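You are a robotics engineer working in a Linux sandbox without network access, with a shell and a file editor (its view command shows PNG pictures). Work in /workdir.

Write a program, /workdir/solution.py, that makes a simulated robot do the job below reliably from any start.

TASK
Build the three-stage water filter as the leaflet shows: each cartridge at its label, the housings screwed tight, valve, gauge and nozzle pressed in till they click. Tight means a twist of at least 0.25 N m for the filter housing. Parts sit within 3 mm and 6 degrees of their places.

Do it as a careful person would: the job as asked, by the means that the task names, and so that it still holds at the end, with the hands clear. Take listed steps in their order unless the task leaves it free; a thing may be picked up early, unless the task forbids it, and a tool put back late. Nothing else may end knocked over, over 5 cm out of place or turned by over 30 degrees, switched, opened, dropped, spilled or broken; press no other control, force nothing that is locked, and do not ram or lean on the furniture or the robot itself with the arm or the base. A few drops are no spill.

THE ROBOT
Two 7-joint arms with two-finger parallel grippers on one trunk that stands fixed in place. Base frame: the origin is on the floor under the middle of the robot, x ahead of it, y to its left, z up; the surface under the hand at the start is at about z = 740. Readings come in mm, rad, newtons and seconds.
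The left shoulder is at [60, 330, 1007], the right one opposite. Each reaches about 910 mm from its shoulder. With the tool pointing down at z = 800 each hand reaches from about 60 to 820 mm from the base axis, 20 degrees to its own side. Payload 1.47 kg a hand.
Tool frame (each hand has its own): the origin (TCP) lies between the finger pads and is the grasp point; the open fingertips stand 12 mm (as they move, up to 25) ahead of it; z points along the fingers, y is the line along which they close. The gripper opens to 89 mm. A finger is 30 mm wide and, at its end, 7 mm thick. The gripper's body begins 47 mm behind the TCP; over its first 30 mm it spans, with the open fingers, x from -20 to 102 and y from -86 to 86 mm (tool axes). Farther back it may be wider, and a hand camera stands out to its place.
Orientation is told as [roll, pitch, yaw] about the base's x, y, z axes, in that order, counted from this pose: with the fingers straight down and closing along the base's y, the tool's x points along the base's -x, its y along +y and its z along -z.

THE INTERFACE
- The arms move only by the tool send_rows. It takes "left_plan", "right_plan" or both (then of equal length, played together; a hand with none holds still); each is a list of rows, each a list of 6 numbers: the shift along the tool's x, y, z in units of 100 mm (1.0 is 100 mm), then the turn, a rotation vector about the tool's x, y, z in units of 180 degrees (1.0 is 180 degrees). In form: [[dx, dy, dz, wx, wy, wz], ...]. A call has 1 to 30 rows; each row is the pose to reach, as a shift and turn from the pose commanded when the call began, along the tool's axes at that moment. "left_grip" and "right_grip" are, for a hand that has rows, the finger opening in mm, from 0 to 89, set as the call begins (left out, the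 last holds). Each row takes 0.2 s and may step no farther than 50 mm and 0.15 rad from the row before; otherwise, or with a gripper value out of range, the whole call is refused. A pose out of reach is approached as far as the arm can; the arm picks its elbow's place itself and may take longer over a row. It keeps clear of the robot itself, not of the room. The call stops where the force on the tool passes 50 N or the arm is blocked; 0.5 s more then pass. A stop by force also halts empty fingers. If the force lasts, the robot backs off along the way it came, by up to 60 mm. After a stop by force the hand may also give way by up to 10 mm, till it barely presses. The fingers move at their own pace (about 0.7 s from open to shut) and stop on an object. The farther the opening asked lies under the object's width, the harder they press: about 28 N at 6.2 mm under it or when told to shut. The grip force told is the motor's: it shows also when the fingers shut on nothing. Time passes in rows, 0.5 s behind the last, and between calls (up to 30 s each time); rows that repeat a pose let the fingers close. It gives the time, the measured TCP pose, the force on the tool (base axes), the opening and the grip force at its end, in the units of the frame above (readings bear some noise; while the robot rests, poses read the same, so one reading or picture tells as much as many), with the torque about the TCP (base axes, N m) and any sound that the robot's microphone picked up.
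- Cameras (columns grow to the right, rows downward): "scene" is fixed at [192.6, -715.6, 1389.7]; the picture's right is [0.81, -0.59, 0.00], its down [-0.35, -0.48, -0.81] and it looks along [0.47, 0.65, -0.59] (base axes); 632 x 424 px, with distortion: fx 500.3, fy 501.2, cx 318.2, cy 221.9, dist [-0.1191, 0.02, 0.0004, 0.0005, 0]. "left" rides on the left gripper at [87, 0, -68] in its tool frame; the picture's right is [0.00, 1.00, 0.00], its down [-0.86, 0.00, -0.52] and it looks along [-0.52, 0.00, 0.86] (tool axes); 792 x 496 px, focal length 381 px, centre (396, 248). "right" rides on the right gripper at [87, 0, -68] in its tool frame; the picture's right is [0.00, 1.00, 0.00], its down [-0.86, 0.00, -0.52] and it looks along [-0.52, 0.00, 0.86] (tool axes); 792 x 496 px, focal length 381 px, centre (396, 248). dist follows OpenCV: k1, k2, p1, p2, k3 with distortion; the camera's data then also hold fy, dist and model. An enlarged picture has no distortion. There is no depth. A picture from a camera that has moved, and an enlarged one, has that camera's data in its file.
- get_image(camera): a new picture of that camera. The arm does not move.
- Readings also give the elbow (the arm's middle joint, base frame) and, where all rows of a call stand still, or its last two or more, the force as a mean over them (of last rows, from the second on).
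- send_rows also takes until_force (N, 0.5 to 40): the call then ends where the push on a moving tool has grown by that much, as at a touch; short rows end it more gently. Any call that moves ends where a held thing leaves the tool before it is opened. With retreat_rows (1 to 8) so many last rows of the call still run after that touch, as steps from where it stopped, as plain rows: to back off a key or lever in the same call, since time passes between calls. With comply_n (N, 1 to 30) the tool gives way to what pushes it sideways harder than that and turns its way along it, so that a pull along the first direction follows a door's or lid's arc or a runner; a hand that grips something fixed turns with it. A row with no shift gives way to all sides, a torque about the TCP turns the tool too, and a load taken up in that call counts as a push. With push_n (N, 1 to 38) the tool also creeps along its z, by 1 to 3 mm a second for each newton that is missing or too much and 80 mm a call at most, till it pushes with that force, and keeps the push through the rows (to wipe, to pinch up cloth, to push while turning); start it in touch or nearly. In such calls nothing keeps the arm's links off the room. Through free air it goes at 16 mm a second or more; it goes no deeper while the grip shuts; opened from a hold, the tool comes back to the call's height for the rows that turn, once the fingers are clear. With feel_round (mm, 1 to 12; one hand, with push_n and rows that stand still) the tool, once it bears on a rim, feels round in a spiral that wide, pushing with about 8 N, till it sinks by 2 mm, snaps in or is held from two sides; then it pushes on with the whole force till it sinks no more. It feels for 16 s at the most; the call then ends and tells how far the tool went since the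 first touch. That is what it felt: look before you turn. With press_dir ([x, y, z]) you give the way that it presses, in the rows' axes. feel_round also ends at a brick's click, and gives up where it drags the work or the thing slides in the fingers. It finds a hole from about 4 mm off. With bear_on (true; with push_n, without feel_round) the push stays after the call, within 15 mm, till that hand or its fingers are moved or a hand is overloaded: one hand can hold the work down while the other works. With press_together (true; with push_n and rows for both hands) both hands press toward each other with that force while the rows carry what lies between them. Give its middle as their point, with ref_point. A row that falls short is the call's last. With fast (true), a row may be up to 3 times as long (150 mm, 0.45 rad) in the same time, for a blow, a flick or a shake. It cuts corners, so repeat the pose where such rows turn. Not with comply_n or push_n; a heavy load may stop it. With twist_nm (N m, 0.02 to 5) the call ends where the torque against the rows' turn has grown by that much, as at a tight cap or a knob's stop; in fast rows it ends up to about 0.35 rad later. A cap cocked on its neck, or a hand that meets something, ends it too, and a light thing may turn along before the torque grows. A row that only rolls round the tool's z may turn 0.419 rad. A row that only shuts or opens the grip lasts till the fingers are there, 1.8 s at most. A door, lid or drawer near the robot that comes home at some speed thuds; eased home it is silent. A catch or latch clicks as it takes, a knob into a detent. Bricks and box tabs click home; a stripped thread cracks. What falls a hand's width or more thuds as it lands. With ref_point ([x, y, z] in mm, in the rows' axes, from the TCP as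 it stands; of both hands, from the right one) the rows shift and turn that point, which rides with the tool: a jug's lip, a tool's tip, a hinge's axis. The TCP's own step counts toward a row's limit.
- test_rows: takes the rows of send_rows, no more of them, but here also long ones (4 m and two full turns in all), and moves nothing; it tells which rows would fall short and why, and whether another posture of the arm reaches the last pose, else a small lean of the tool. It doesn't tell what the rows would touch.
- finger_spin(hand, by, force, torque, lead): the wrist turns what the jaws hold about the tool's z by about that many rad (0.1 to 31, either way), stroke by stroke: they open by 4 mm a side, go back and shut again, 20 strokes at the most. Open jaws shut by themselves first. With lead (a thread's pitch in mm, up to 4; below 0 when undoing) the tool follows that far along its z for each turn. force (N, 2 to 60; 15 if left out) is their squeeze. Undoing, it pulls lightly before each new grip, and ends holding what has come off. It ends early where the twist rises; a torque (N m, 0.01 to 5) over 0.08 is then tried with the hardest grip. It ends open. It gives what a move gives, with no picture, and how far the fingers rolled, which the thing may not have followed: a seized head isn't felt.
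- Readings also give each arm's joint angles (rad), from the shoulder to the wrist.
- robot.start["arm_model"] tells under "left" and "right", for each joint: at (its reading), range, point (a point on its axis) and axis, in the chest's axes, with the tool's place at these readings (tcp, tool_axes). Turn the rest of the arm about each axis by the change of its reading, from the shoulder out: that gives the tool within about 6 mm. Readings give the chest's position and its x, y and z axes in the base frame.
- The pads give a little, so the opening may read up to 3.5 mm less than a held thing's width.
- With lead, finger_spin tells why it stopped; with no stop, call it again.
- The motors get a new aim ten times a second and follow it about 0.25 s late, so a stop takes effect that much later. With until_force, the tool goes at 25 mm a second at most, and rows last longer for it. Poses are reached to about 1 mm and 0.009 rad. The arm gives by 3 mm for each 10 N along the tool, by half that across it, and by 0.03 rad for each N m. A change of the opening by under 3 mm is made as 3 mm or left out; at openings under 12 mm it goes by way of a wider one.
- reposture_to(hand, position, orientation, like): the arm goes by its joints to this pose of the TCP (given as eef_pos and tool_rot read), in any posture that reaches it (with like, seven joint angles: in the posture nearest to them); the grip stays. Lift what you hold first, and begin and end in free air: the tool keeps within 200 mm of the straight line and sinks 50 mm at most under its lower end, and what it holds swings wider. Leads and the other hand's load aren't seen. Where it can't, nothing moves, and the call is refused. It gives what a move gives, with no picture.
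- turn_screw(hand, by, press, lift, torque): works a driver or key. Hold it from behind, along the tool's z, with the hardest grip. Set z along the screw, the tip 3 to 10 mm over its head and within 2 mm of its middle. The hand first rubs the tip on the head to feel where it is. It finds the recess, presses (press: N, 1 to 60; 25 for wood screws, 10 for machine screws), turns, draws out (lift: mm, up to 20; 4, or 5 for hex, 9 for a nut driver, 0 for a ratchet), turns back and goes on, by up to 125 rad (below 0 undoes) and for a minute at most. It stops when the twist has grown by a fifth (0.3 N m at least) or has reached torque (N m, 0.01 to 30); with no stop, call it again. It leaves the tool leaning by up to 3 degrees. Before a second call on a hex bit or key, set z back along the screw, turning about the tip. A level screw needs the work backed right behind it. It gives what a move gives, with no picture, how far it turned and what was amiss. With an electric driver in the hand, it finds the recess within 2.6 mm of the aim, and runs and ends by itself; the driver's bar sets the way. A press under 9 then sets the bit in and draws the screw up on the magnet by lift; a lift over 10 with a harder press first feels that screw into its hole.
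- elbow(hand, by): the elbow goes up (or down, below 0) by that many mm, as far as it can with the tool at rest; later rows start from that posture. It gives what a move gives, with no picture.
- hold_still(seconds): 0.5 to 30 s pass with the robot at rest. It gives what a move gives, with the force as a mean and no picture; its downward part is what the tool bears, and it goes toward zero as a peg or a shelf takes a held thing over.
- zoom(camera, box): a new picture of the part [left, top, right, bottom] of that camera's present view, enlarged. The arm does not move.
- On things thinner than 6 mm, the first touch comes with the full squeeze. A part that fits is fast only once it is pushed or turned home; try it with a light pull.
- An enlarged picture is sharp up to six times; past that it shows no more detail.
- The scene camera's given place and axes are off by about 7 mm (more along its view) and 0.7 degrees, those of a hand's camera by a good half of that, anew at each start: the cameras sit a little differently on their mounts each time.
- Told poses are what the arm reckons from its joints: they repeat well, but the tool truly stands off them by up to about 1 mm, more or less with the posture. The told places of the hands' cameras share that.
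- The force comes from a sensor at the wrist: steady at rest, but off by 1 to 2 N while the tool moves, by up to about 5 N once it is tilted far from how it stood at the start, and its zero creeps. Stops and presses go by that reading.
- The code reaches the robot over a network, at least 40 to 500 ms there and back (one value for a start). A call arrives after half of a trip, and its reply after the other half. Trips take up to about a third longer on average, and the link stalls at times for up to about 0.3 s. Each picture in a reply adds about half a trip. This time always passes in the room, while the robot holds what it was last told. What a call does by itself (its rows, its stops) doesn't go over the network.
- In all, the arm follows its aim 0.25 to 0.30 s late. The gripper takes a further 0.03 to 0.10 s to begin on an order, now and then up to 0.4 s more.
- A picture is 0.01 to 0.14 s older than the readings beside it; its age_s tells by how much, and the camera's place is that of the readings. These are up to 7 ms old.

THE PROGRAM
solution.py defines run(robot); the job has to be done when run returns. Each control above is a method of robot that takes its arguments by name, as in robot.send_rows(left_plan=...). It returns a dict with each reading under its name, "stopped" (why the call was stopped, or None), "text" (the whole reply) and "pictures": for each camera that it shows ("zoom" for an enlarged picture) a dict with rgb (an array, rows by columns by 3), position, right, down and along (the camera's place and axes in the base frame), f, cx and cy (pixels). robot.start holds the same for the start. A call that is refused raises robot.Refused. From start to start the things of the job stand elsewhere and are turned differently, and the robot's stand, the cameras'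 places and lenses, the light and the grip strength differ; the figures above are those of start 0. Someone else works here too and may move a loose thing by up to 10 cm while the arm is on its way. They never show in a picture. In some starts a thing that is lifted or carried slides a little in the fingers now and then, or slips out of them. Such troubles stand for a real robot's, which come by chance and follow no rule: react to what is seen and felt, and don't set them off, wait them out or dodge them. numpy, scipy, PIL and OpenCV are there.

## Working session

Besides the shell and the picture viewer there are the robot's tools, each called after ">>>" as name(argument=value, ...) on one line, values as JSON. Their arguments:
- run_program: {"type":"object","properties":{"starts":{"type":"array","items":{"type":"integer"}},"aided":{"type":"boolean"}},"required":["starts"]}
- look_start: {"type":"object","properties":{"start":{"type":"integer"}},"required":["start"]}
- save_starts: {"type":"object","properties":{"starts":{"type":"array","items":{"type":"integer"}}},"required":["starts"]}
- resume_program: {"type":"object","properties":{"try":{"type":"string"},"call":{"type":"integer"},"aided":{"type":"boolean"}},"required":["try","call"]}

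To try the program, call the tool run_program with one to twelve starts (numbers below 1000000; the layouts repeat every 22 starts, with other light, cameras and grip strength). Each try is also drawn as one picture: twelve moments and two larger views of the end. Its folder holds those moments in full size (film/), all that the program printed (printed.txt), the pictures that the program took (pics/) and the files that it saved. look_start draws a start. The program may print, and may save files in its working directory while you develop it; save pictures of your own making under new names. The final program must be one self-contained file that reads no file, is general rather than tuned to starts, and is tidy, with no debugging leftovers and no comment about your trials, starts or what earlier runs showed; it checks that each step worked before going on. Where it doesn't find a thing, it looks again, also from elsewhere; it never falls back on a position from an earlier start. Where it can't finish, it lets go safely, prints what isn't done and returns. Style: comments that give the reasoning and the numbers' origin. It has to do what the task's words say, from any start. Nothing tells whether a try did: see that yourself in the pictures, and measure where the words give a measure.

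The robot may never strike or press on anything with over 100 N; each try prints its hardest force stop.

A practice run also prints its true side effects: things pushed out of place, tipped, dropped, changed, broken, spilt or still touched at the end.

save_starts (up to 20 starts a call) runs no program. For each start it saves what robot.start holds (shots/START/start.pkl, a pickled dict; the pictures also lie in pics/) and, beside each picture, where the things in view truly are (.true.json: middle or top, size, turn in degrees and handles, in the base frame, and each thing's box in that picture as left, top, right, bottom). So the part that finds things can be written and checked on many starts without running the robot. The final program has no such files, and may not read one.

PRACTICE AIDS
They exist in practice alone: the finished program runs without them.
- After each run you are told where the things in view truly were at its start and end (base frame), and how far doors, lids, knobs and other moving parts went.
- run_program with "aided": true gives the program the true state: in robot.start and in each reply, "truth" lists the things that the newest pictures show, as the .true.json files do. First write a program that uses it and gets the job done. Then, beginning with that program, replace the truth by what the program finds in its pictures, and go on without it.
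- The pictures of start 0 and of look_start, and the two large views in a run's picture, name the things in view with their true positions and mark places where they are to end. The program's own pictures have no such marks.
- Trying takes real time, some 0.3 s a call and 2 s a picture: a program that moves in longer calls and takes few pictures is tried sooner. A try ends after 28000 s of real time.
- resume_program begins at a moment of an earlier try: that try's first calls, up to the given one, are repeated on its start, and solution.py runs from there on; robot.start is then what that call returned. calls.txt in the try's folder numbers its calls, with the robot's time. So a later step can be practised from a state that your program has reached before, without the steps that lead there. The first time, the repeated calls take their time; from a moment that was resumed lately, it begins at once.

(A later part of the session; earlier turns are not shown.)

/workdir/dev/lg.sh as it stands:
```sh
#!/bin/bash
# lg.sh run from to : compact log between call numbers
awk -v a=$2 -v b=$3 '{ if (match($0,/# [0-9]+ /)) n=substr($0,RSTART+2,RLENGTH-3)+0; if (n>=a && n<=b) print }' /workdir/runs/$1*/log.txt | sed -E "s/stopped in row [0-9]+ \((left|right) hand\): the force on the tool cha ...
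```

View /workdir/runs/057_start128/film.png

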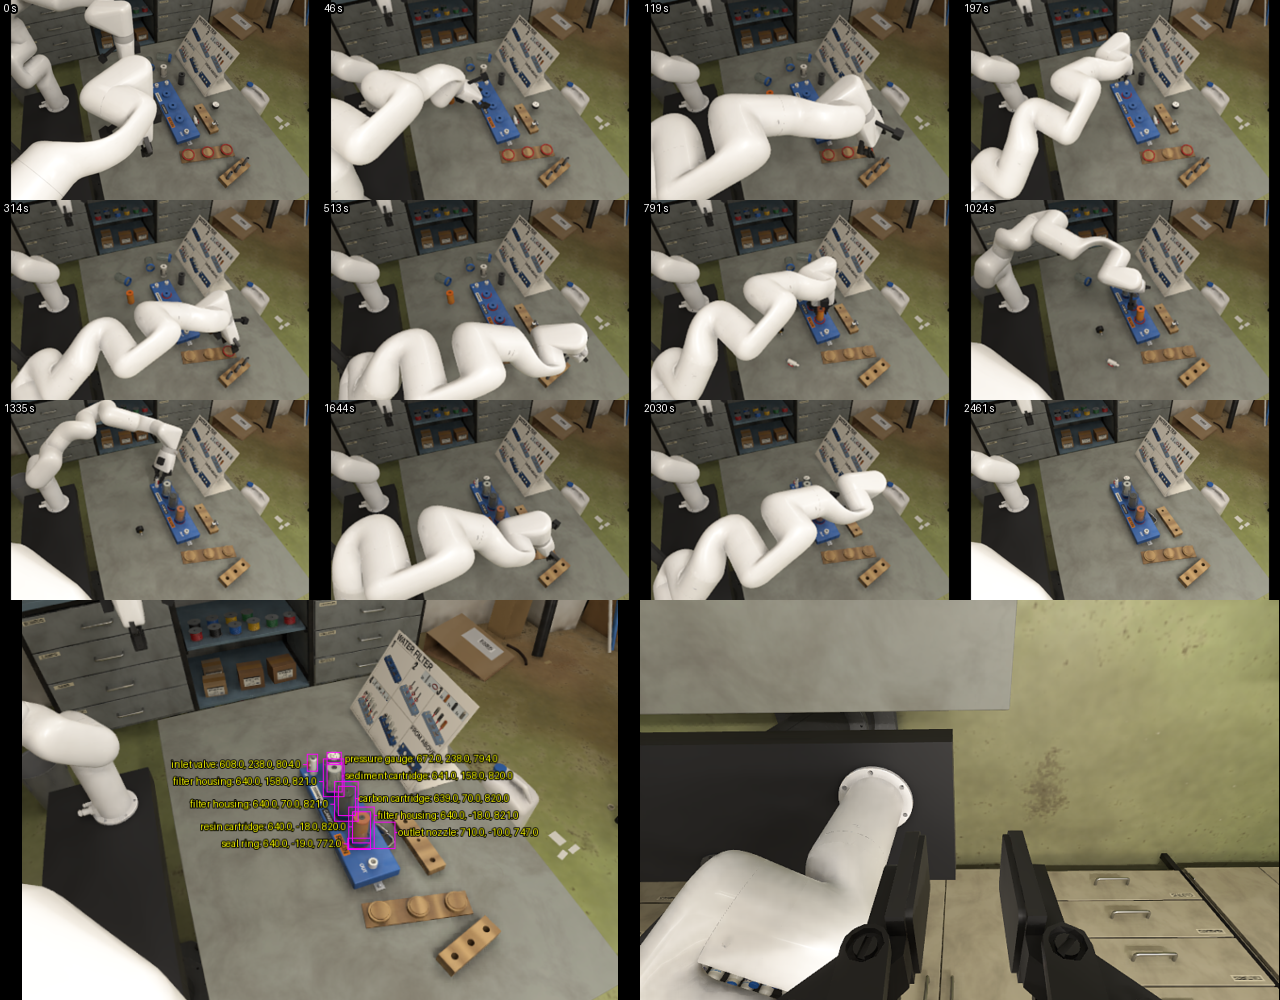

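```bash
cd /workdir; dev/lg.sh 057_start128 810 1000 | grep -v -E "send [0-9] \{g|repo" | head -120; grep -h "< come_to" runs/0[45]*/log.txt | wc -l; for r in runs/04[2-9]* runs/05*; do awk '/> come_to/{k=$3" "$4} /< come_to/{ if (k ~ /nozzle|valve/) printf "%s:%s/%s ", substr(k,1,3), $9, $11}' $r/log.txt; echo $r; done
```

```text
 > take_stock
 gone? fitting block False moved 8.0 err [0.2 0.1 0. ] tilt 90/0 yaw 93/-177.0
 < take_stock missing []
> make_room outlet nozzle
> rake outlet nozzle
 # 821 1934s R send 2 [718.8 -42.2 857.1] F [ 0.1 0.8 -0.2] w 0.0 
 # 822 1940s R send 28 {u: 3} [719.1 -42.7 786.8] F [-0.1 0.5 -0.5] w 0.0 
 # 823 1942s R send 8 {u: 3} [718.9 -43. 777.7] F [-0.1 0.6 -0.1] w 0.0 
 # 824 1943s R send 1 [718.9 -43.1 778.9] F [ 0.2 0.5 -0.5] w 0.0 
 # 825 1946s R send 12 {u: 12} [734.4 -68.6 779.7] F [ 0.1 0.9 -0.1] w 0.0 
 # 826 1948s R send 7 [733.7 -68.7 848.9] F [-0.2 0.8 -0.2] Tz -0.05 w 0.0 
Trying again, as the outlet nozzle had to be raked out of a corner.
> recover
 # 828 1951s R send 2 [734. -69.1 894.2] F [ 0.1 0.8 -0.3] w 13.9 
 > take_stock
 < take_stock missing []
> make_room outlet nozzle
> rake outlet nozzle
 # 842 2003s R send 2 [738.1 -65.7 849.2] F [-0.4 0.6 -0.1] Tz -0.08 w 0.0 
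 # 843 2010s R send 28 {u: 3} [738.2 -66.5 778.4] F [0.2 0.6 0. ] w 0.0 
 # 844 2012s R send 8 {u: 3} [737.7 -66.2 770.1] F [-0.1 0.5 -0.5] w 0.0 
 # 845 2013s R send 1 [737.8 -66.2 771.3] F [-0.1 0.3 -0.3] w 0.0 
 # 846 2015s R send 6 {u: 12} [732.2 -53.6 772.8] F [ 3.6 -0.3 0.7] w 0.0 
 # 847 2017s R send 7 [730.6 -53.4 840.5] F [-0.1 0.6 -0.6] w 0.0 
Trying again, as the outlet nozzle had to be raked out of a corner.
> recover
 # 849 2020s R send 3 [730.6 -53.2 901.5] F [ 0. 0.9 -0.4] w 13.9 
 > take_stock
 < take_stock missing []
> take outlet nozzle
 > come_to outlet nozzle
 # 864 2074s R send 2 [ 577.1 -188.2 859.7] F [0.7 0.8 0.2] w 32.7 
 # 865 picture 138 right come_to
 gone? outlet nozzle True moved 0.0 err [-118.8 -176. 19.1] tilt 129/90 yaw -7/-160.0
Trying again, as the outlet nozzle seems not to be where it was.
> recover
 # 867 2076s R send 2 [ 576.9 -188.7 903.4] F [ 0.2 0.6 -0.3] w 46.9 
 > take_stock
 gone? outlet nozzle True moved 0.0 err [-118.8 -176. 19.1] tilt 129/90 yaw -7/-160.0
 < take_stock missing []
> make_room outlet nozzle
> rake outlet nozzle
 # 889 2150s L send 1 [711.2 36.5 877.6] F [-0.4 1.4 0.5] w 0.0 
 # 890 2156s L send 28 {u: 3} [711.8 36.3 807.8] F [-0.5 1.3 0.6] w 0.0 
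 # 891 2159s L send 8 {u: 3} [711.4 36.3 798.4] F [-0.6 1.3 0.7] w 0.0 
 # 892 2160s L send 1 [711.3 36.2 800.8] F [-0.5 1.4 0.4] w 0.0 
 # 893 2165s L send 24 {u: 12} [711.6 -23.2 799.9] F [-0.7 1.4 0.5] w 0.0 
 # 894 2167s L send 7 [711.7 -23.2 870.4] F [-0.6 1.4 0.3] w 0.0 
Trying again, as the outlet nozzle had to be raked out of a corner.
> recover
 # 896 2169s L send 2 [711.1 -23.4 900.8] F [-0.4 1.4 0.6] w 13.9 
 > take_stock
 < take_stock missing []
> make_room outlet nozzle
> rake outlet nozzle
 # 915 2231s L send 2 [726.5 0.2 856.5] F [0. 1.1 0.8] w 0.0 
 # 916 2238s L send 28 {u: 3} [726.9 0.3 786.3] F [-0.1 1. 0.6] w 0.0 
 # 917 2239s L send 8 {u: 3} [727.7 0.4 785.4] F [-0.2 1. 1.7] w 0.0 TOUCH
 # 918 2241s L send 7 {u: 3} [727.5 0.6 785.5] F [0.9 1.3 1.4] w 0.0 TOUCH
 # 919 2242s L send 1 [726.4 -0.4 786.6] F [-0.3 1.2 0.7] w 0.0 
 # 920 2244s L send 6 {u: 12} [741.6 -0.3 786.6] F [-0.1 0.9 0.9] w 0.0 
 # 921 2246s L send 7 [741.8 0.2 857.3] F [-0.3 1.2 0.7] w 0.0 
Trying again, as the outlet nozzle had to be raked out of a corner.
> recover
 # 923 2248s L send 2 [741.6 0. 901.9] F [-0.2 1.4 0.5] w 13.9 
 > take_stock
 < take_stock missing []
> make_room outlet nozzle
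> rake outlet nozzle
 # 940 2306s R send 1 [709.1 4.1 877.1] F [ 0.4 0.9 -0.5] w 0.0 
 # 941 2312s R send 28 {u: 3} [709. 4.4 806.6] F [-0.1 1.2 -0.6] w 0.0 
 # 942 2315s R send 8 {u: 3} [709.1 4.4 797.8] F [ 0.2 0.9 -0.3] w 0.0 
 # 943 2316s R send 1 [709.1 4.1 799. ] F [ 0. 1.1 -0.3] w 0.0 
 # 944 2321s R send 24 {u: 12} [708.8 -56.1 799.3] F [-0.1 1.1 -0.3] w 0.0 
 # 945 2323s R send 7 [709.1 -56.7 868.8] F [ 0.1 0.7 -1. ] w 0.0 
Trying again, as the outlet nozzle had to be raked out of a corner.
> recover
 # 947 2325s R send 2 [709.4 -56. 899.5] F [ 0. 1.1 -0.4] w 13.9 
 > take_stock
 < take_stock missing []
> take outlet nozzle
 > come_to outlet nozzle
 # 961 2377s R send 3 [725.7 -38.4 841.9] F [0. 0.6 0. ] w 14.5 
 # 962 picture 158 right come_to
 gone? outlet nozzle False moved 3.2 err [ 8.9 2.1 -7.8] tilt 84/90 yaw 1/-160.0
 # 964 2385s R send 3 [724.8 -38.2 900.5] F [ 0.5 0.6 -0.6] w 14.5 
 # 966 2388s R send 3 [726.3 -51.2 838.7] F [ 0.3 1. -0.3] w 14.5 
 # 967 picture 159 right come_to
 gone? outlet nozzle False moved 2.7 err [11.1 0.5 -7.8] tilt 84/90 yaw 3/-160.0
 # 969 2397s R send 3 [726.1 -51.4 898.4] F [ 0.3 1.3 -0.5] w 21.1 
 # 972 2404s R send 3 [728.9 -52.3 838.7] F [ 0.3 0.7 -0.4] w 21.1 
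 # 973 picture 160 right come_to
 gone? outlet nozzle False moved 3.7 err [ 7.5 1.3 -7.8] tilt 84/90 yaw -151/-160.0
Trying again, as the outlet nozzle does not keep still.
> recover
 # 975 2407s R send 3 [728.7 -53. 897.8] F [ 0.1 1.2 -0.2] w 35.3 
 > take_stock
 gone? outlet nozzle False moved 1.7 err [ 7.8 3. -7.8] tilt 84/90 yaw -151/-160.0
 < take_stock missing []
> take outlet nozzle
 > come_to outlet nozzle
 # 988 2446s R send 3 [729. -36.1 841.1] F [ 0. 1. -0.9] w 21.4 
 # 989 picture 165 right come_to
 gone? outlet nozzle False moved 2.9 err [ 6.9 0.2 -7.8] tilt 84/90 yaw -153/-160.0
 # 991 2453s R send 1 [727.7 -39.4 841.7] F [-0.1 1. -0.6] w 14.5 
 # 992 picture 166 right come_to
 gone? outlet nozzle True moved 0.0 err [ 6.9 0.2 -7.8] tilt 84/90 yaw -153/-160.0
Trying again, as the outlet nozzle seems not to be where it was.
Giving up, as 12 attempts have failed. Not fitted: outlet nozzle.
# 994 2456s R send 3 [727.7 -39. 901.6] F [ 0.3 0.7 -0.5] w 28.4 
END calls 996 t 2461 cpu 1014 pics 167
627
inl:19/0 out:33/38 inl:26/0 out:19/0 runs/042_start1
inl:64/0 out:65/-42 runs/042_start2
runs/043_start1
runs/043_start66
runs/044_start1
runs/044_start66
runs/045_start1
runs/045_start5
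runs/045_start8
inl:64/0 out:65/-42 inl:26/0 out:19/0 runs/046_start2
runs/046_start8
inl:26/0 out:19/0 inl:26/0 out:19/0 runs/047_start5
inl:26/0 inl:22/0 out:19/0 runs/047_start8
inl:29/-9 inl:26/0 out:19/0 runs/048_start126
inl:64/0 out:60/61 inl:26/0 out:19/0 runs/049_start123
inl:64/0 inl:26/0 inl:26/0 out:19/0 out:19/0 runs/050_start116
inl:26/0 out:19/0 runs/050_start130
inl:19/0 out:32/0 out:31/0 inl:19/0 inl:26/0 out:19/0 runs/051_start120
inl:26/0 out:12/0 inl:26/0 out:19/0 runs/051_start129
inl:32/13 out:12/0 inl:26/0 out:19/0 runs/051_start131
inl:29/-8 inl:26/0 out:19/0 runs/052_start110
inl:30/-12 runs/052_start113
out:48/0 out:19/0 inl:26/0 inl:26/0 out:19/0 out:19/0 out:19/0 runs/052_start114
inl:65/0 inl:26/0 out:19/0 runs/052_start117
inl:30/-12 inl:26/0 out:19/0 out:19/0 out:19/0 runs/053_start113
inl:26/0 out:19/0 runs/053_start119
out:57/-33 inl:26/0 inl:29/0 inl:26/0 out:19/0 runs/053_start121
inl:34/-19 inl:26/0 out:35/0 out:50/0 out:19/0 runs/054_start122
inl:26/0 out:19/0 inl:26/0 out:19/0 runs/054_start124
inl:64/0 out:19/0 inl:26/0 out:19/0 runs/054_start125
inl:37/33 inl:26/0 inl:60/60 inl:65/0 runs/055_start127
inl:26/0 inl:26/0 out:19/0 out:19/0 runs/056_start127
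inl:64/0 inl:23/0 out:19/0 runs/057_start118
inl:64/0 inl:26/0 out:38/0 out:39/0 runs/057_start128
```

```bash
cd /workdir; grep -n "picture" runs/057_start128/log.txt | awk '{print $3,$4,$5,$6,$7,$8}' | sed -n 113,170p | tr '\n' ';'; cat dev/pv.py; cat dev/t65.py
```

```text
732 picture 112 right come_to ;740 picture 113 right aim ;745 picture 114 right push_past_seal ;753 picture 115 right pictures_from ;755 picture 116 right pictures_from ;758 picture 117 right pictures_from ;767 picture 118 right pictures_from ;769 picture 119 right pictures_from ;772 picture 120 right pictures_from ;775 picture 121 right pictures_from ;789 picture 122 right pictures_from ;792 picture 123 right pictures_from ;794 picture 124 right pictures_from ;797 picture 125 right pictures_from ;811 picture 126 right pictures_from ;813 picture 127 right pictures_from ;815 picture 128 right pictures_from ;817 picture 129 right pictures_from ;832 picture 130 right pictures_from ;834 picture 131 right pictures_from ;836 picture 132 right pictures_from ;838 picture 133 right pictures_from ;853 picture 134 right pictures_from ;855 picture 135 right pictures_from ;858 picture 136 right pictures_from ;860 picture 137 right pictures_from ;865 picture 138 right come_to ;870 picture 139 right pictures_from ;872 picture 140 right pictures_from ;875 picture 141 right pictures_from ;877 picture 142 right pictures_from ;879 picture 143 right pictures_from ;881 picture 144 right pictures_from ;883 picture 145 right pictures_from ;901 picture 146 right pictures_from ;904 picture 147 right pictures_from ;906 picture 148 right pictures_from ;909 picture 149 right pictures_from ;928 picture 150 right pictures_from ;931 picture 151 right pictures_from ;934 picture 152 right pictures_from ;937 picture 153 right pictures_from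 ;950 picture 154 right pictures_from ;953 picture 155 right pictures_from ;955 picture 156 right pictures_from ;958 picture 157 right pictures_from ;962 picture 158 right come_to ;967 picture 159 right come_to ;973 picture 160 right come_to ;979 picture 161 right pictures_from ;981 picture 162 right pictures_from ;983 picture 163 right pictures_from ;985 picture 164 right pictures_from ;989 picture 165 right come_to ;992 picture 166 right come_to ;"""pv.py run idx[:zoom] ... : overlays of the beliefs after each picture"""
exec(open('/workdir/dev/lib.py').read())
KINDS={k.name:k for k in [MANIFOLD,*STOCK]}
def pics(run): return pickle.load(open(glob.glob(f'/workdir/runs/{run}*/pics.pkl')[0],'rb'))
def view_of(P,mounting=None):
    a=FakeArm(P['arm']); a.pose,a.opening,a.mounting=P['pose'],P['opening'],P['mounting'] if mounting is None else mounting; p=dict(P['pic']); p['rgb']=cv2.imdecode(p['rgb'],1)
    v=View(p,a); v.rgb=p['rgb']; return v
def things_of(P,key='after'):
    out=[]
    for k,p,f in P.get(key) or P['before']: t=Thing(KINDS[k],p); t.fitted=f; out.append(t)
    return out
if __name__=='__main__':
    L=pics(sys.argv[1]); ims=[]; raw='raw' in sys.argv; lab=[a for a in sys.argv[2:] if a!='raw']
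    for a in lab:
        P=L[int(a.split(':')[0])]; v=view_of(P); T=[] if raw else things_of(P)
        if ':' in a:
            z=int(a.split(':')[1]); im=draw(v,T,None,z); cx,cy=(int(x) for x in (a.split(':')[2:] or (396,300)))
            im=im[max(0,cy*z-248):cy*z+248,max(0,cx*z-396):cx*z+396]
        else: im=draw(v,T)
        ims.append(im)
    sheet(ims,'/workdir/v/a.png',cols=2,labels=lab)
# grips and rakes for fittings lying on or about the built manifold
exec(open('/workdir/dev/t25.py').read().split("\nif __name__")[0])
p,K=pickle.load(open('/workdir/v/deck92.pkl','rb')); j=Job(R(17))
for k,q,f in K:
    if k in ('manifold','leaflet','filter housing','seal holder','tube block','fitting block'): t=Thing(KINDS[k],q); t.fitted=f; j.things.append(t)
j.manifold=j.things[0]; j.room.cruise=CRUISE
def test(t):
    j.things.append(t); t0=time.time(); pk=None if len(sys.argv)>3 else j.room.first_pick(t,j.picks(t,True)); t1=time.time(); s=f'{t.kind.name[-6:]} {t.middle.round()} ax {t.pose[:2,2].round(1)} pick {pk and round(pk.cost,1)} {t1-t0:.0f}s'
    if not pk:
        st,way=j.room.rake(t); s+=' RAKE '+(f'{st.cost:.1f} {st.arm.name} lean {lean(st.tool)} tip {apply(st.tool,(0,0,25))-t.middle} way {way.round()}' if st else 'NONE')+f' {time.time()-t1:.0f}s'
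    print(s,flush=True); j.things.remove(t)
if sys.argv[1]=='0':
    for n in (72,82,88,92): test(Thing(VALVE,pickle.load(open(f'/workdir/v/deck{n}.pkl','rb'))[0]))
rng=np.random.default_rng(int(sys.argv[1])); n=0
while n<int(sys.argv[2]):
    k=[VALVE,GAUGE,NOZZLE][rng.integers(3)]; rest=k.on_table[rng.integers(len(k.on_table))][0]; h=rng.choice([0,DECK])
    t=Thing(k,j.manifold.pose@shift(rng.uniform(-220,220),rng.uniform(-110,110),h)@turn(z=rng.uniform(0,7))@rest)
    g=np.array([o.distance(t.skin).min() for o in j.things])
    if g.min()<-0.7 or (h and j.manifold.distance(t.middle*(1,1,0)+(0,0,TABLE+20))>-3) or (g[0]>15 and not h): continue
    test(t); n+=1
```

```bash
cd /workdir; python3 dev/pv.py 057_start128 118 119 120 121 158:2:396:280 166:2:396:280
```

```text
(no output)
```

View /workdir/v/a.png

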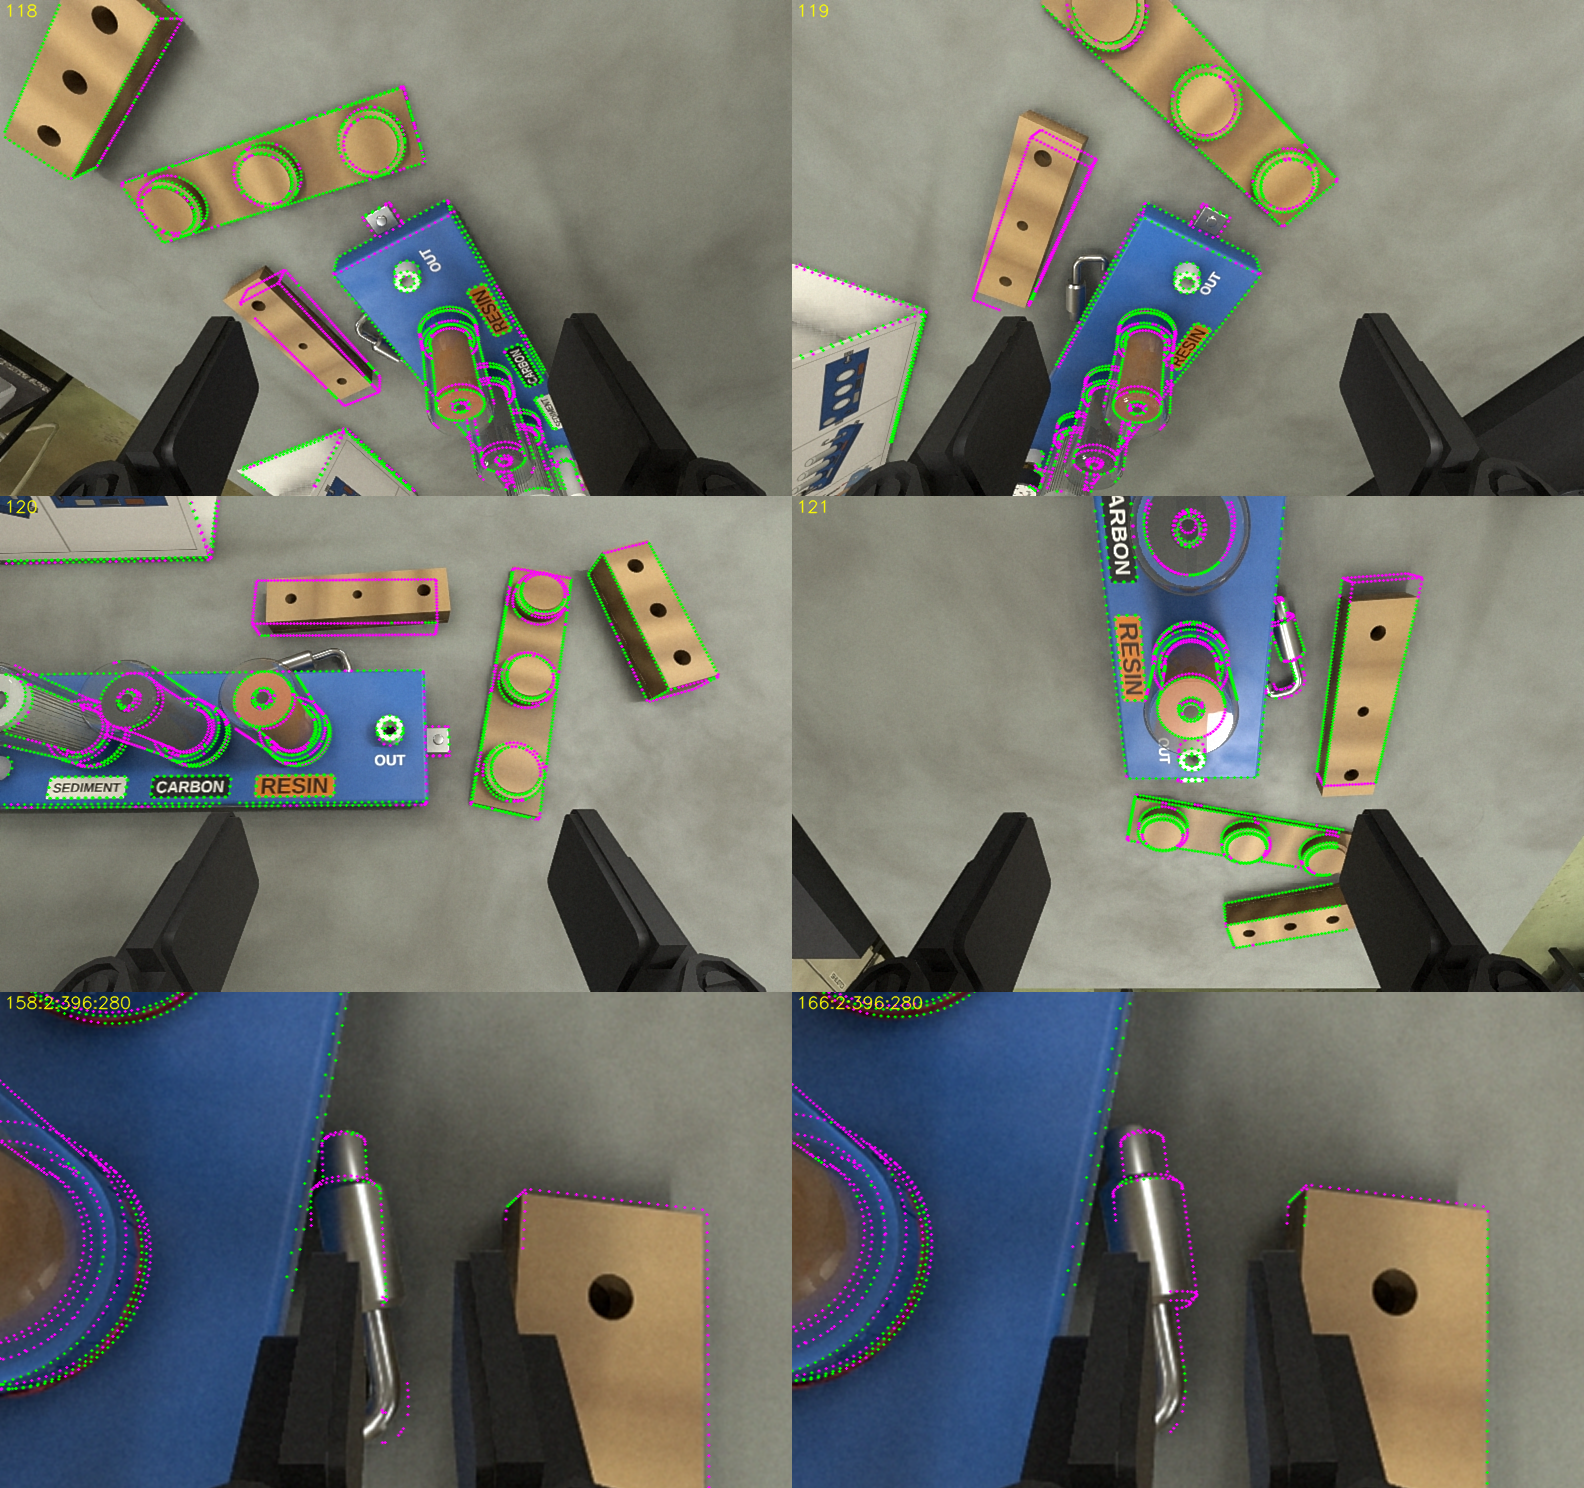

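```bash
cd /workdir; cat src/p4_vision.py
```

```text
# ---------------------------------------------------------------------------
# Seeing. Colours suggest where a thing may be; its model's edges, matched with
# the edges in the pictures, then say whether and exactly where it is there.
# ---------------------------------------------------------------------------

FAINT = 5.0  # grey levels per pixel: an edge this steep counts half; the grain makes about 1.5
TRIALS = np.random.default_rng(0).normal(size=(2500, 6)) * (np.arange(2500) > 0)[:, None]
USUAL_CAST = np.float32((1.03, 1, 0.91))  # of the table under the room's warm light
CELL = 4.0   # mm, of the plan of the table on which colours are gathered


def ramp(values, zero, one):
    return np.clip((values - zero) / (one - zero), 0, 1)


def morph(image, operation, size):
    return cv2.morphologyEx(image, operation, np.ones((size, size)))


def twist(x):
    return shift(*x[:3]) @ turn(*x[3:])


class View:
    """One picture of a hand's camera."""

    def __init__(self, picture, arm):
        self.arm, self.tool, self.opening = arm, arm.pose, round(arm.opening)
        axes = np.column_stack([picture[name] for name in ("right", "down", "along")])
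        self.told = pose(Rotation.from_matrix(axes).as_matrix(), picture["position"])
        self.focal, self.centre = picture["f"], np.array([picture["cx"], picture["cy"]]) - 0.5
        rgb = cv2.GaussianBlur(picture["rgb"].astype(np.float32), (0, 0), 0.8)
        # Most of what is not strongly coloured is the grey table, which gives light and colour cast away.
        rgb /= USUAL_CAST
        some = rgb[::4, ::4].reshape(-1, 3)
        plain = some[(some.min(1) > 0.78 * some.max(1)) & (some.max(1) > 70)]
        rgb /= np.median(plain, axis=0) if len(plain) > 300 else 130
        self.size = rgb.shape[1::-1]
        self.colours = self.sort_colours(rgb)
        grey = rgb.mean(2, keepdims=True)
        vivid = 75 * (grey + 1.5 * (rgb - grey))  # edges between colours are trusted more than those of shadows
        self.slopes = [cv2.Sobel(vivid, -1, *order, scale=1 / 8) for order in ((1, 0), (0, 1))]
        self.align()

    @staticmethod
    def sort_colours(rgb):
        """How well each pixel passes for each colour. The table is (1, 1, 1); the bounds are
        those between which the parts stay from deep shade to glare."""
        light = rgb.mean(2)
        warm, cold = ((rgb[..., i] - rgb[..., 1]) / (3 * light + 0.1) for i in (0, 2))
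        hue, depth = np.degrees(np.arctan2(cold, warm)), np.hypot(warm, cold)
        plain = ramp(depth, 0.09, 0.05)
        contrast = morph(light, cv2.MORPH_GRADIENT, 5)
        streaks = morph(morph(light, cv2.MORPH_TOPHAT, 11), cv2.MORPH_DILATE, 3)
        cracks = morph(light, cv2.MORPH_BLACKHAT, 7)
        slots = morph(morph(cracks / (light + cracks + 0.1), cv2.MORPH_CLOSE, 13), cv2.MORPH_OPEN, 5)  # side by side, not alone

        def hues(low, high, least):
            return ramp(hue, low - 7, low) * ramp(hue, high + 7, high) * ramp(depth, least / 2, least)

        colours = {"blue": hues(95, 145, 0.11), "red": hues(-15, 12, 0.13), "orange": hues(-50, -24, 0.2),
                   "wood": hues(-64, -32, 0.07) * ramp(depth, 0.26, 0.19), "brass": hues(-78, -55, 0.18),
                   "white": plain * ramp(light, 1.1, 1.35), "dark": plain * ramp(light, 0.85, 0.6),
                   "busy": plain * ramp(contrast, 0.15, 0.45), "gleam": plain * ramp(streaks, 0.1, 0.35),
                   "slotted": ramp(morph(depth, cv2.MORPH_DILATE, 5), 0.14, 0.07) * ramp(slots, 0.03, 0.12),
                   "pink": ramp(warm, 0, 0.15), "table": ramp(depth, 0.07, 0.04) * ramp(light, 0.3, 0.5)}
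        return {name: (255 * share).astype(np.uint8) for name, share in colours.items()}

    def align(self):
        """Takes on the camera's mounting as it is known now."""
        self.frame = self.told @ self.arm.mounting
        self.back, self.eye = inverse(self.frame), self.frame[:3, 3]
        self.free = 1 - self.outline(fingers(self.opening), self.tool, 4)

    def project(self, points):
        local = apply(self.back, points)
        return self.centre + self.focal * local[..., :2] / np.maximum(local[..., 2:], 1), local[..., 2]

    def outline(self, solids, where, margin):
        """The pixels that solids cover, and `margin` pixels round them."""
        mask = np.zeros(self.size[::-1], np.uint8)
        for solid in solids:
            pixels, depth = self.project(apply(where, solid.hull))
            if (depth > 10).sum() > 2:
                cv2.fillConvexPoly(mask, cv2.convexHull(pixels[depth > 10].round().astype(np.int32)), 1)
        return cv2.dilate(mask, np.ones((2 * margin + 1,) * 2))

    def sample(self, image, pixels):
        pixels = np.float32(pixels).reshape(len(pixels), -1, 2)
        return cv2.remap(image, pixels, None, cv2.INTER_LINEAR)

    def sees(self, points, things=()):
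        pixels, depth = self.project(points)
        seen = (depth > 20) & (pixels > 4).all(1) & (pixels < np.array(self.size) - 5).all(1)
        seen[seen] = self.free[tuple(pixels[seen, ::-1].round().astype(int).T)] > 0
        for thing in things:
            seen[seen] = ~thing.hides(points[seen], self.eye)
        return seen

    def on_plan(self, image, height, corner, cells):
        """An image of this view as it falls on a level plane, in cells from `corner` on."""
        lens = np.array([[self.focal, 0, self.centre[0]], [0, self.focal, self.centre[1]], [0, 0, 1]])
        plane = np.array([[CELL, 0, corner[0]], [0, CELL, corner[1]], [0, 0, height], [0, 0, 1]])
        return cv2.warpPerspective(image, lens @ self.back[:3] @ plane, tuple(cells),
                                   flags=cv2.WARP_INVERSE_MAP | cv2.INTER_LINEAR)


class Edges:
    """A thing's visible edges in one view, and what the picture shows across each of their points."""

    def __init__(self, thing, view, others):
        self.view = view
        pixel = np.linalg.norm(thing.middle - view.eye) / view.focal
        step = max(1.5, thing.kind.radius / 40, 3 * pixel)
        points, tangents = visible_edges(thing.kind.solids, apply(inverse(thing.pose), view.eye), step)
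        points = apply(thing.pose, points)
        seen = view.sees(points, others) | (thing.kind is PADS)
        self.points, tangents = points[seen], tangents[seen] @ thing.pose[:3, :3].T
        self.pixels, depth = view.project(self.points)
        motion = (view.focal * view.back[:2, :3] - (self.pixels - view.centre)[..., None] * view.back[2, :3])
        motion /= depth[:, None, None]
        self.normals = unit((motion @ tangents[..., None])[..., 0])[:, ::-1] * (1, -1)
        self.pixels_per_mm = (self.normals[:, None] @ motion)[:, 0]

    def slopes(self, frame):
        """By how many pixels each point moves across its edge with a twist in the given frame."""
        linear = self.pixels_per_mm @ frame[:3, :3]
        return np.hstack([linear, np.cross(apply(inverse(frame), self.points), linear)])

    def crests(self, reach):
        """For each point and each pixel up to `reach` across its edge: how clear an edge runs
        there alongside it (0 to 1), and its exact distance."""
        offsets = np.arange(-reach - 1, reach + 2)
        if not len(self.points):
            return np.zeros((2, 0, 2 * reach + 1))
        spots = self.pixels[:, None] + offsets[:, None] * self.normals[:, None]
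        gx, gy = (self.view.sample(image, spots) for image in self.view.slopes)
        nx, ny = self.normals.T[..., None, None]
        across = np.linalg.norm(gx * nx + gy * ny, axis=2)
        steep = np.maximum(across - 2 * np.linalg.norm(gx * ny - gy * nx, axis=2), 0)[:, 1:-1]
        before, here, after = across[:, :-2], across[:, 1:-1], across[:, 2:]
        clear = ((here >= before) & (here > after)) * steep ** 2 / (steep ** 2 + FAINT ** 2)
        return clear, offsets[1:-1] + np.clip((after - before) / np.maximum(4 * here - 2 * (before + after), 1e-6), -0.5, 0.5)

    def nearest(self, reach):
        """The distance to the best edge within `reach` of each point, and its weight."""
        clear, distance = self.crests(reach)
        best = (clear * np.exp(-0.5 * (distance / (0.6 * reach)) ** 2)).argmax(1)[:, None]
        return np.take_along_axis(distance, best, 1)[:, 0], np.take_along_axis(clear, best, 1)[:, 0]


def best_views(thing, views, others, count=3):
    """The views that show a thing largest."""
    some = thing.skin[::len(thing.kind.skin) // 30]
    worth = [view.sees(some, others).mean() / np.linalg.norm(thing.middle - view.eye) for view in views]
    return [views[i] for i in np.argsort(worth)[::-1][:count] if worth[i] > 0.3 * max(worth)]


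def robust_step(slopes, distances, weights, so_far, scale):
    """A least-squares step, in units of the prior's spread, that ignores stray edges. As the
    errors of neighbouring points go together, each counts as if it were 2 pixels unsure."""
    step = np.zeros(len(so_far))
    for _ in range(5):
        weighted = slopes.T * weights / (1 + ((distances - slopes @ step) / scale) ** 2) / 2 ** 2
        step = np.linalg.solve(weighted @ slopes + np.eye(len(step)), weighted @ distances - so_far)
    return step


def colour_shares(thing, views, others, frame=np.eye(4), twists=np.zeros((1, 6))):
    """How much of its telling colours a thing would show after each of some small twists."""
    shares = []
    for colour, points in thing.kind.marks(thing.pose).items():
        seen = [view.sees(points, others if colour in thing.kind.spots else [thing, *others]) for view in views]
        if np.sum(seen) > 5:
            local = apply(inverse(frame), points)
            moved = apply(frame, local + twists[:, None, :3] + np.cross(twists[:, None, 3:], local))
            shares.append(np.hstack([view.sample(view.colours[colour], view.project(moved[:, some])[0])
                                     for view, some in zip(views, seen) if some.any()]).mean(1) / 255)
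    return np.mean(shares, 0) if shares else np.full(len(twists), 0.1)


def weigh(kind, edges, colours):
    """One figure from the two kinds of evidence. Chrome mirrors the table, so its outline says less
    than its gleam."""
    trust = 0.4 if "gleam" in kind.spots else 1
    return np.maximum(edges, 0) ** trust * colours ** (1.5 - trust)


def fit(thing, views, others, doubt, frame=None, rough=False):
    """Moves a thing's pose onto its edges and colours in the views. `doubt` is the spread of the
    pose so far, as a twist in `frame` (if left out: the base's axes, at the thing's middle)."""
    frame = shift(*thing.middle) if frame is None else frame
    start, doubt, total = inverse(frame) @ thing.pose, np.array(doubt, float), np.zeros(6)
    others = [other for other in others if other is not thing]
    # First all points vote on many trial poses: that is not misled by highlights and stripes.
    for share, reach in ((1, 0),) if rough else ((1, 0), (0.35, 0), (0, 3), (0, 2)):
        edges = [Edges(thing, view, others) for view in views]
        if sum(len(e.points) for e in edges) < 10:
            return
        centre = frame @ shift(*total[:3] * doubt[:3])
        slopes = np.vstack([e.slopes(centre) for e in edges]) * doubt
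        if share:
            blur = share * np.percentile(np.linalg.norm(slopes, axis=1), 80)
            reach = int(min(2.5 * blur, 50)) + 2
            clear = np.vstack([e.crests(reach)[0] for e in edges])
            width = max(1.5, 0.3 * blur)
            votes = grey_dilation(clear, structure=-(np.arange(-int(width), int(width) + 1)[None] / (width + 1)) ** 2)
            trials = share * TRIALS[:700 if rough else None] * (doubt > 0)
            few = slice(None, None, len(slopes) // 250 + 1)
            places = np.clip(np.rint(slopes[few] @ trials.T).astype(int) + reach, 0, 2 * reach)
            tally = weigh(thing.kind, np.take_along_axis(votes[few], places, 1).mean(0),
                          colour_shares(thing, views, others, centre, trials * doubt) + 0.05)
            total = total + trials[(tally * (1 - 0.008 * ((total + trials) ** 2).sum(1))).argmax()]
        else:
            distances, weights = (np.concatenate(part) for part in zip(*(e.nearest(reach) for e in edges)))
            total = total + robust_step(slopes, distances, weights, total, reach / 3)
        thing.pose = frame @ twist(total * doubt) @ start


def support(thing, views, others):
    """For each point on a thing's edges that is in sight, how well the views bear it out (0 to 1)."""
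    others = [other for other in others if other is not thing]
    found = [Edges(thing, view, others).nearest(3) for view in views]
    return np.array([share for distances, weights in found for share in weights * ramp(np.abs(distances), 2.5, 1)])


def edge_share(thing, views, others):
    shares = support(thing, views, others)
    return shares.mean() if len(shares) > 15 else 0.0


def merit(thing, views, others):
    """How well the views bear a thing out, from 0 to 1."""
    others = [other for other in others if other is not thing]
    return weigh(thing.kind, edge_share(thing, views, others), colour_shares(thing, views, others)[0])


def red_turn(thing, view, mark):
    """By how much a thing is turned about its axis from its pose so far, as told by some points of a red
    mark. The gauge's needle is thinner than a pixel's blur, so it only tinges the white."""
    angles = np.radians(np.arange(360))
    points = apply(thing.pose, mark @ axis_turns(UP, angles).transpose(0, 2, 1))
    tinge = view.sample(view.colours["pink"], view.project(points)[0]).mean(1)
    peak = np.maximum(tinge - (tinge.max() + np.median(tinge)) / 2, 0)
    return np.angle(peak @ np.exp(1j * angles))


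def spout_turn(nozzle, view):
    """The same for the nozzle, from the way in which the streaks of light run along the top of its spout."""
    points = apply(nozzle.pose, list(itertools.product(spread(8, 21, 0.5), spread(-5.5, 5.5, 0.25), (78,))))
    pixels = view.project(points)[0]
    slopes = np.stack([view.sample(image, pixels)[:, 0] for image in view.slopes], 2)
    x, y = (slopes @ (view.project(points + axis)[0] - pixels)[..., None] for axis in nozzle.pose[:3, :2].T)
    streaks = -(x + 1j * y) ** 2  # a streak has no direction, so its angle counts double
    double = np.angle(streaks.sum())
    for _ in range(3):
        double = np.angle(streaks[np.abs(wrap(np.angle(streaks) - double)) < 0.6].sum())
    return double / 2


def true_turn(fitting, view):
    """Sets a standing fitting's turn right by a view from straight above."""
    for _ in range(2):
        if fitting.kind is NOZZLE:
            fitting.pose = fitting.pose @ turn(z=spout_turn(fitting, view))
        else:
            centred = Thing(fitting.kind, fitting.pose)
            fit(centred, [view], (), (1, 1, 0, 0, 0, 0))
            fitting.pose = fitting.pose @ turn(z=red_turn(centred, view, NEEDLE if fitting.kind is GAUGE else LEVER))


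def calibrate(arms, manifold, views):
    """Finds how the hands' cameras really sit, from views of the manifold and of their own pads.
    The priors are the 4 mm and 0.4 degrees by which their mountings are said to be off, and the
    millimetre by which an arm may stand off its told pose, differently in each view."""
    doubt = np.array([(4, 4, 4, 0.007, 0.007, 0.007)] * len(arms) + [(10, 10, 0, 0, 0, 0.03)]
                     + [(0.7, 0.7, 0.7, 0.002, 0.002, 0.002)] * len(views))
    twists, frame = np.zeros(doubt.shape), manifold.pose
    for stage, reach in enumerate((16, 12, 8, 6, 10, 6, 4, 3, 2, 2)):
        found = []
        for i, view in enumerate(views, len(arms) + 1):
            # The pads are so near that they lie within reach only once the manifold has done the rough work.
            for thing in [Thing(MANIFOLD, manifold.pose @ twist(twists[i]))] + [Thing(PADS, view.tool)] * (stage > 3):
                edges = Edges(thing, view, ())
                slopes = np.zeros((len(edges.points), *doubt.shape))
                slopes[:, arms.index(view.arm)] = -edges.slopes(view.frame)
                if thing.kind is MANIFOLD:
                    slopes[:, i] = slopes[:, len(arms)] = edges.slopes(thing.pose)
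                found.append(((slopes * doubt).reshape(-1, doubt.size), *edges.nearest(reach)))
        so_far = (twists / np.maximum(doubt, 1e-9)).ravel()
        twists += robust_step(*map(np.concatenate, zip(*found)), so_far, reach / 3).reshape(-1, 6) * doubt
        manifold.pose = frame @ twist(twists[len(arms)])
        for arm, error in zip(arms, twists):
            arm.mounting = twist(error)
        for view in views:
            view.align()


class Plan:
    """The colours that several views show over a part of the table, seen from above."""

    def __init__(self, views, known, low, high, refuted=()):
        self.views, self.known, self.refuted = views, known, refuted
        self.corner = np.array(low, float)
        self.cells = np.ceil((np.array(high) - low) / CELL).astype(int)
        self.pictures, self.levels = {}, {}

    def unexplained(self, view, colour):
        """The pixels of a colour, leaving out those that known things account for."""
        if (view, colour) not in self.pictures:
            counts = view.free.copy()
            for thing in self.known:
                solids = [s for s in thing.kind.solids if s.colour == colour or thing.kind in (LEAFLET, RING) and colour != "wood"
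                          or colour in ("busy", "gleam", "slotted") and s.colour not in ("wood", "blue")]
                solids += [TITLE] * (thing.kind is MANIFOLD)
                if solids:
                    counts &= 1 - view.outline(solids, thing.pose, 3)
            self.pictures[view, colour] = np.dstack([view.colours[colour] * counts / np.float32(255), counts])
        return self.pictures[view, colour]

    def share(self, colour, height):
        """For each cell, the share of the views that show a colour at that height above it."""
        level = 8 * round(height / 8)
        if (colour, level) not in self.levels:
            both = sum(view.on_plan(self.unexplained(view, colour), level, self.corner, self.cells) for view in self.views)
            self.levels[colour, level] = both[..., 0] / (both[..., 1] + 0.3)
        return self.levels[colour, level]

    def table(self):
        """The outline of the table's top, the largest grey patch, less a rim of 40 mm."""
        grey = morph(np.uint8(self.share("table", TABLE) > 0.55), cv2.MORPH_OPEN, 7)
        patch = max(cv2.findContours(grey, cv2.RETR_EXTERNAL, cv2.CHAIN_APPROX_SIMPLE)[0], key=cv2.contourArea)
        top = cv2.erode(cv2.fillConvexPoly(0 * grey, cv2.convexHull(patch), 1), np.ones((21, 21)), borderValue=0)
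        return np.float32(cv2.convexHull(cv2.findNonZero(top))[:, 0] * CELL + self.corner)

    def suspects(self, kind, rest, period, table):
        """Poses in one kind of rest at which a thing's colours show, the likeliest first."""
        allowed = np.zeros(self.cells[::-1], np.uint8)
        cv2.fillConvexPoly(allowed, np.int32((table - self.corner) / CELL), 1)
        found, marks = [], kind.marks(shift(z=TABLE) @ rest)
        for yaw in np.arange(0, period - 0.01, rad(5 if kind.radius > 100 else 15)) if period else (0,):
            tally = allowed
            for colour, points in marks.items():
                points = apply(turn(z=yaw), points)
                tally = tally * sum(np.roll(self.share(colour, z), (-round(y / CELL), -round(x / CELL)), (0, 1))
                                    for x, y, z in points) / len(points)
            rows, columns = np.nonzero((tally == cv2.dilate(tally, np.ones((7, 7)))) & (tally > 0.2 * tally.max()))
            found += [(tally[r, c], (c, r), yaw) for r, c in zip(rows, columns)]
        for _, cell, yaw in sorted(found, reverse=True)[:150]:
            yield shift(*self.corner + CELL * np.array(cell), TABLE) @ turn(z=yaw) @ rest

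    def possible(self, thing, propped):
        """Whether a thing would have something to rest on, and not be inside another. A standing
        part may stick in a hole with up to a third of its skin."""
        skin = thing.skin
        gaps = np.array([other.distance(skin) for other in self.known] + [skin[:, 2] - TABLE])
        resting = gaps[:-1].min() < 7 if propped else gaps.min() < 4
        inside = 0.2 if propped else 0.35 if thing.pose[2, 2] > 0.9 else 0.15
        return resting and (gaps < -2).mean(1).max() < inside and (gaps[:-1] < 1).mean(1).max(initial=0) < 0.45

    def worth(self, thing, views):
        """A match's merit, cut down if known things account for its colours, or if it has misled before."""
        own = shown = 0.1
        for view, (colour, points) in itertools.product(views, thing.kind.marks(thing.pose).items()):
            pixels = view.project(points[view.sees(points, self.known)])[0]
            if len(pixels):
                own += view.sample(self.unexplained(view, colour), pixels)[..., 0].sum()
                shown += view.sample(view.colours[colour], pixels).sum() / 255
        misled = sum(other.kind is thing.kind and np.linalg.norm(other.middle - thing.middle) < 8 for other in self.refuted)
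        return merit(thing, views, self.known) * ramp(own / shown, 0.1, 0.7) * 0.7 ** misled

    def search(self, kind, table, fallen=False):
        """The best match for a kind of thing that is not one of the known things, and its merit.
        A thing that may have fallen is also looked for on top of the others, and leaning on them."""
        holder, seats = SEATS.get(kind, (None, ()))
        seated = self.best(kind, [([thing.pose @ seat for thing in self.known if thing.kind is holder for seat in seats], 0)])
        if seated[0] > 0.2:
            return seated
        fallen = fallen and kind.propped
        rests = kind.rests + [(raised(rest, DECK), period) for rest, period in kind.on_table if fallen]
        found = self.best(kind, [(self.suspects(kind, rest, period, table), period) for rest, period in rests])
        found = found if found[0] > seated[0] else seated
        if fallen and found[0] < 0.5:
            propped = self.best(kind, [(self.suspects(kind, rest, 2 * math.pi, table), 1) for rest in kind.propped], True)
            found = propped if propped[0] > found[0] + 0.05 else found
        if fallen and found[1] and min(other.distance(found[1].skin).min() for other in self.known) < 7:
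            varied = self.varied(found[1])
            found = varied if varied[0] > found[0] + 0.03 else found
        return found

    def varied(self, thing):
        """The best match near a part that touches others: it may rest at any roll, and its ends are easily mixed up."""
        kind, hub, best = thing.kind, shift(z=thing.kind.middle[2]), (0, None)
        views = best_views(thing, self.views, self.known, 4)
        for end, roll in itertools.product((0, math.pi), (-1, -0.5, 0, 0.5, 1) if kind.one_sided else (0,)):
            guess = Thing(kind, thing.pose @ hub @ turn(x=end) @ turn(z=roll) @ inverse(hub))
            for share in (1, 0.4):
                fit(guess, views, self.known, share * np.array((4, 4, 5, 0.12, 0.12, 0.25 * kind.one_sided)), guess.pose @ hub)
            if self.possible(guess, True):
                best = max(best, (self.worth(guess, views), guess), key=lambda pair: pair[0])
        return best

    def best(self, kind, groups, propped=False):
        tried = []
        for poses, period in groups:
            turning = (0.03 if kind.radius > 100 else 0.12) * bool(period)
            doubt = np.array((5, 5, 4 * propped, 0.12 * propped, 0.12 * propped, turning))
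            things = (thing for thing in (Thing(kind, where) for where in poses) if self.possible(thing, propped))
            for thing in itertools.islice(things, 16 if period and not propped else 8):
                views = best_views(thing, self.views, self.known, 2 + propped)
                fit(thing, views, self.known, doubt, rough=True)
                tried.append((self.worth(thing, views), thing, doubt))
        best = 0, None
        for _, thing, doubt in sorted(tried, key=lambda entry: -entry[0])[:5]:
            views = best_views(thing, self.views, self.known, 4)
            fit(thing, views, self.known, doubt * (0.8 if propped else 0.45))
            if self.possible(thing, propped):
                best = max(best, (self.worth(thing, views), thing), key=lambda pair: pair[0])
        return best
```

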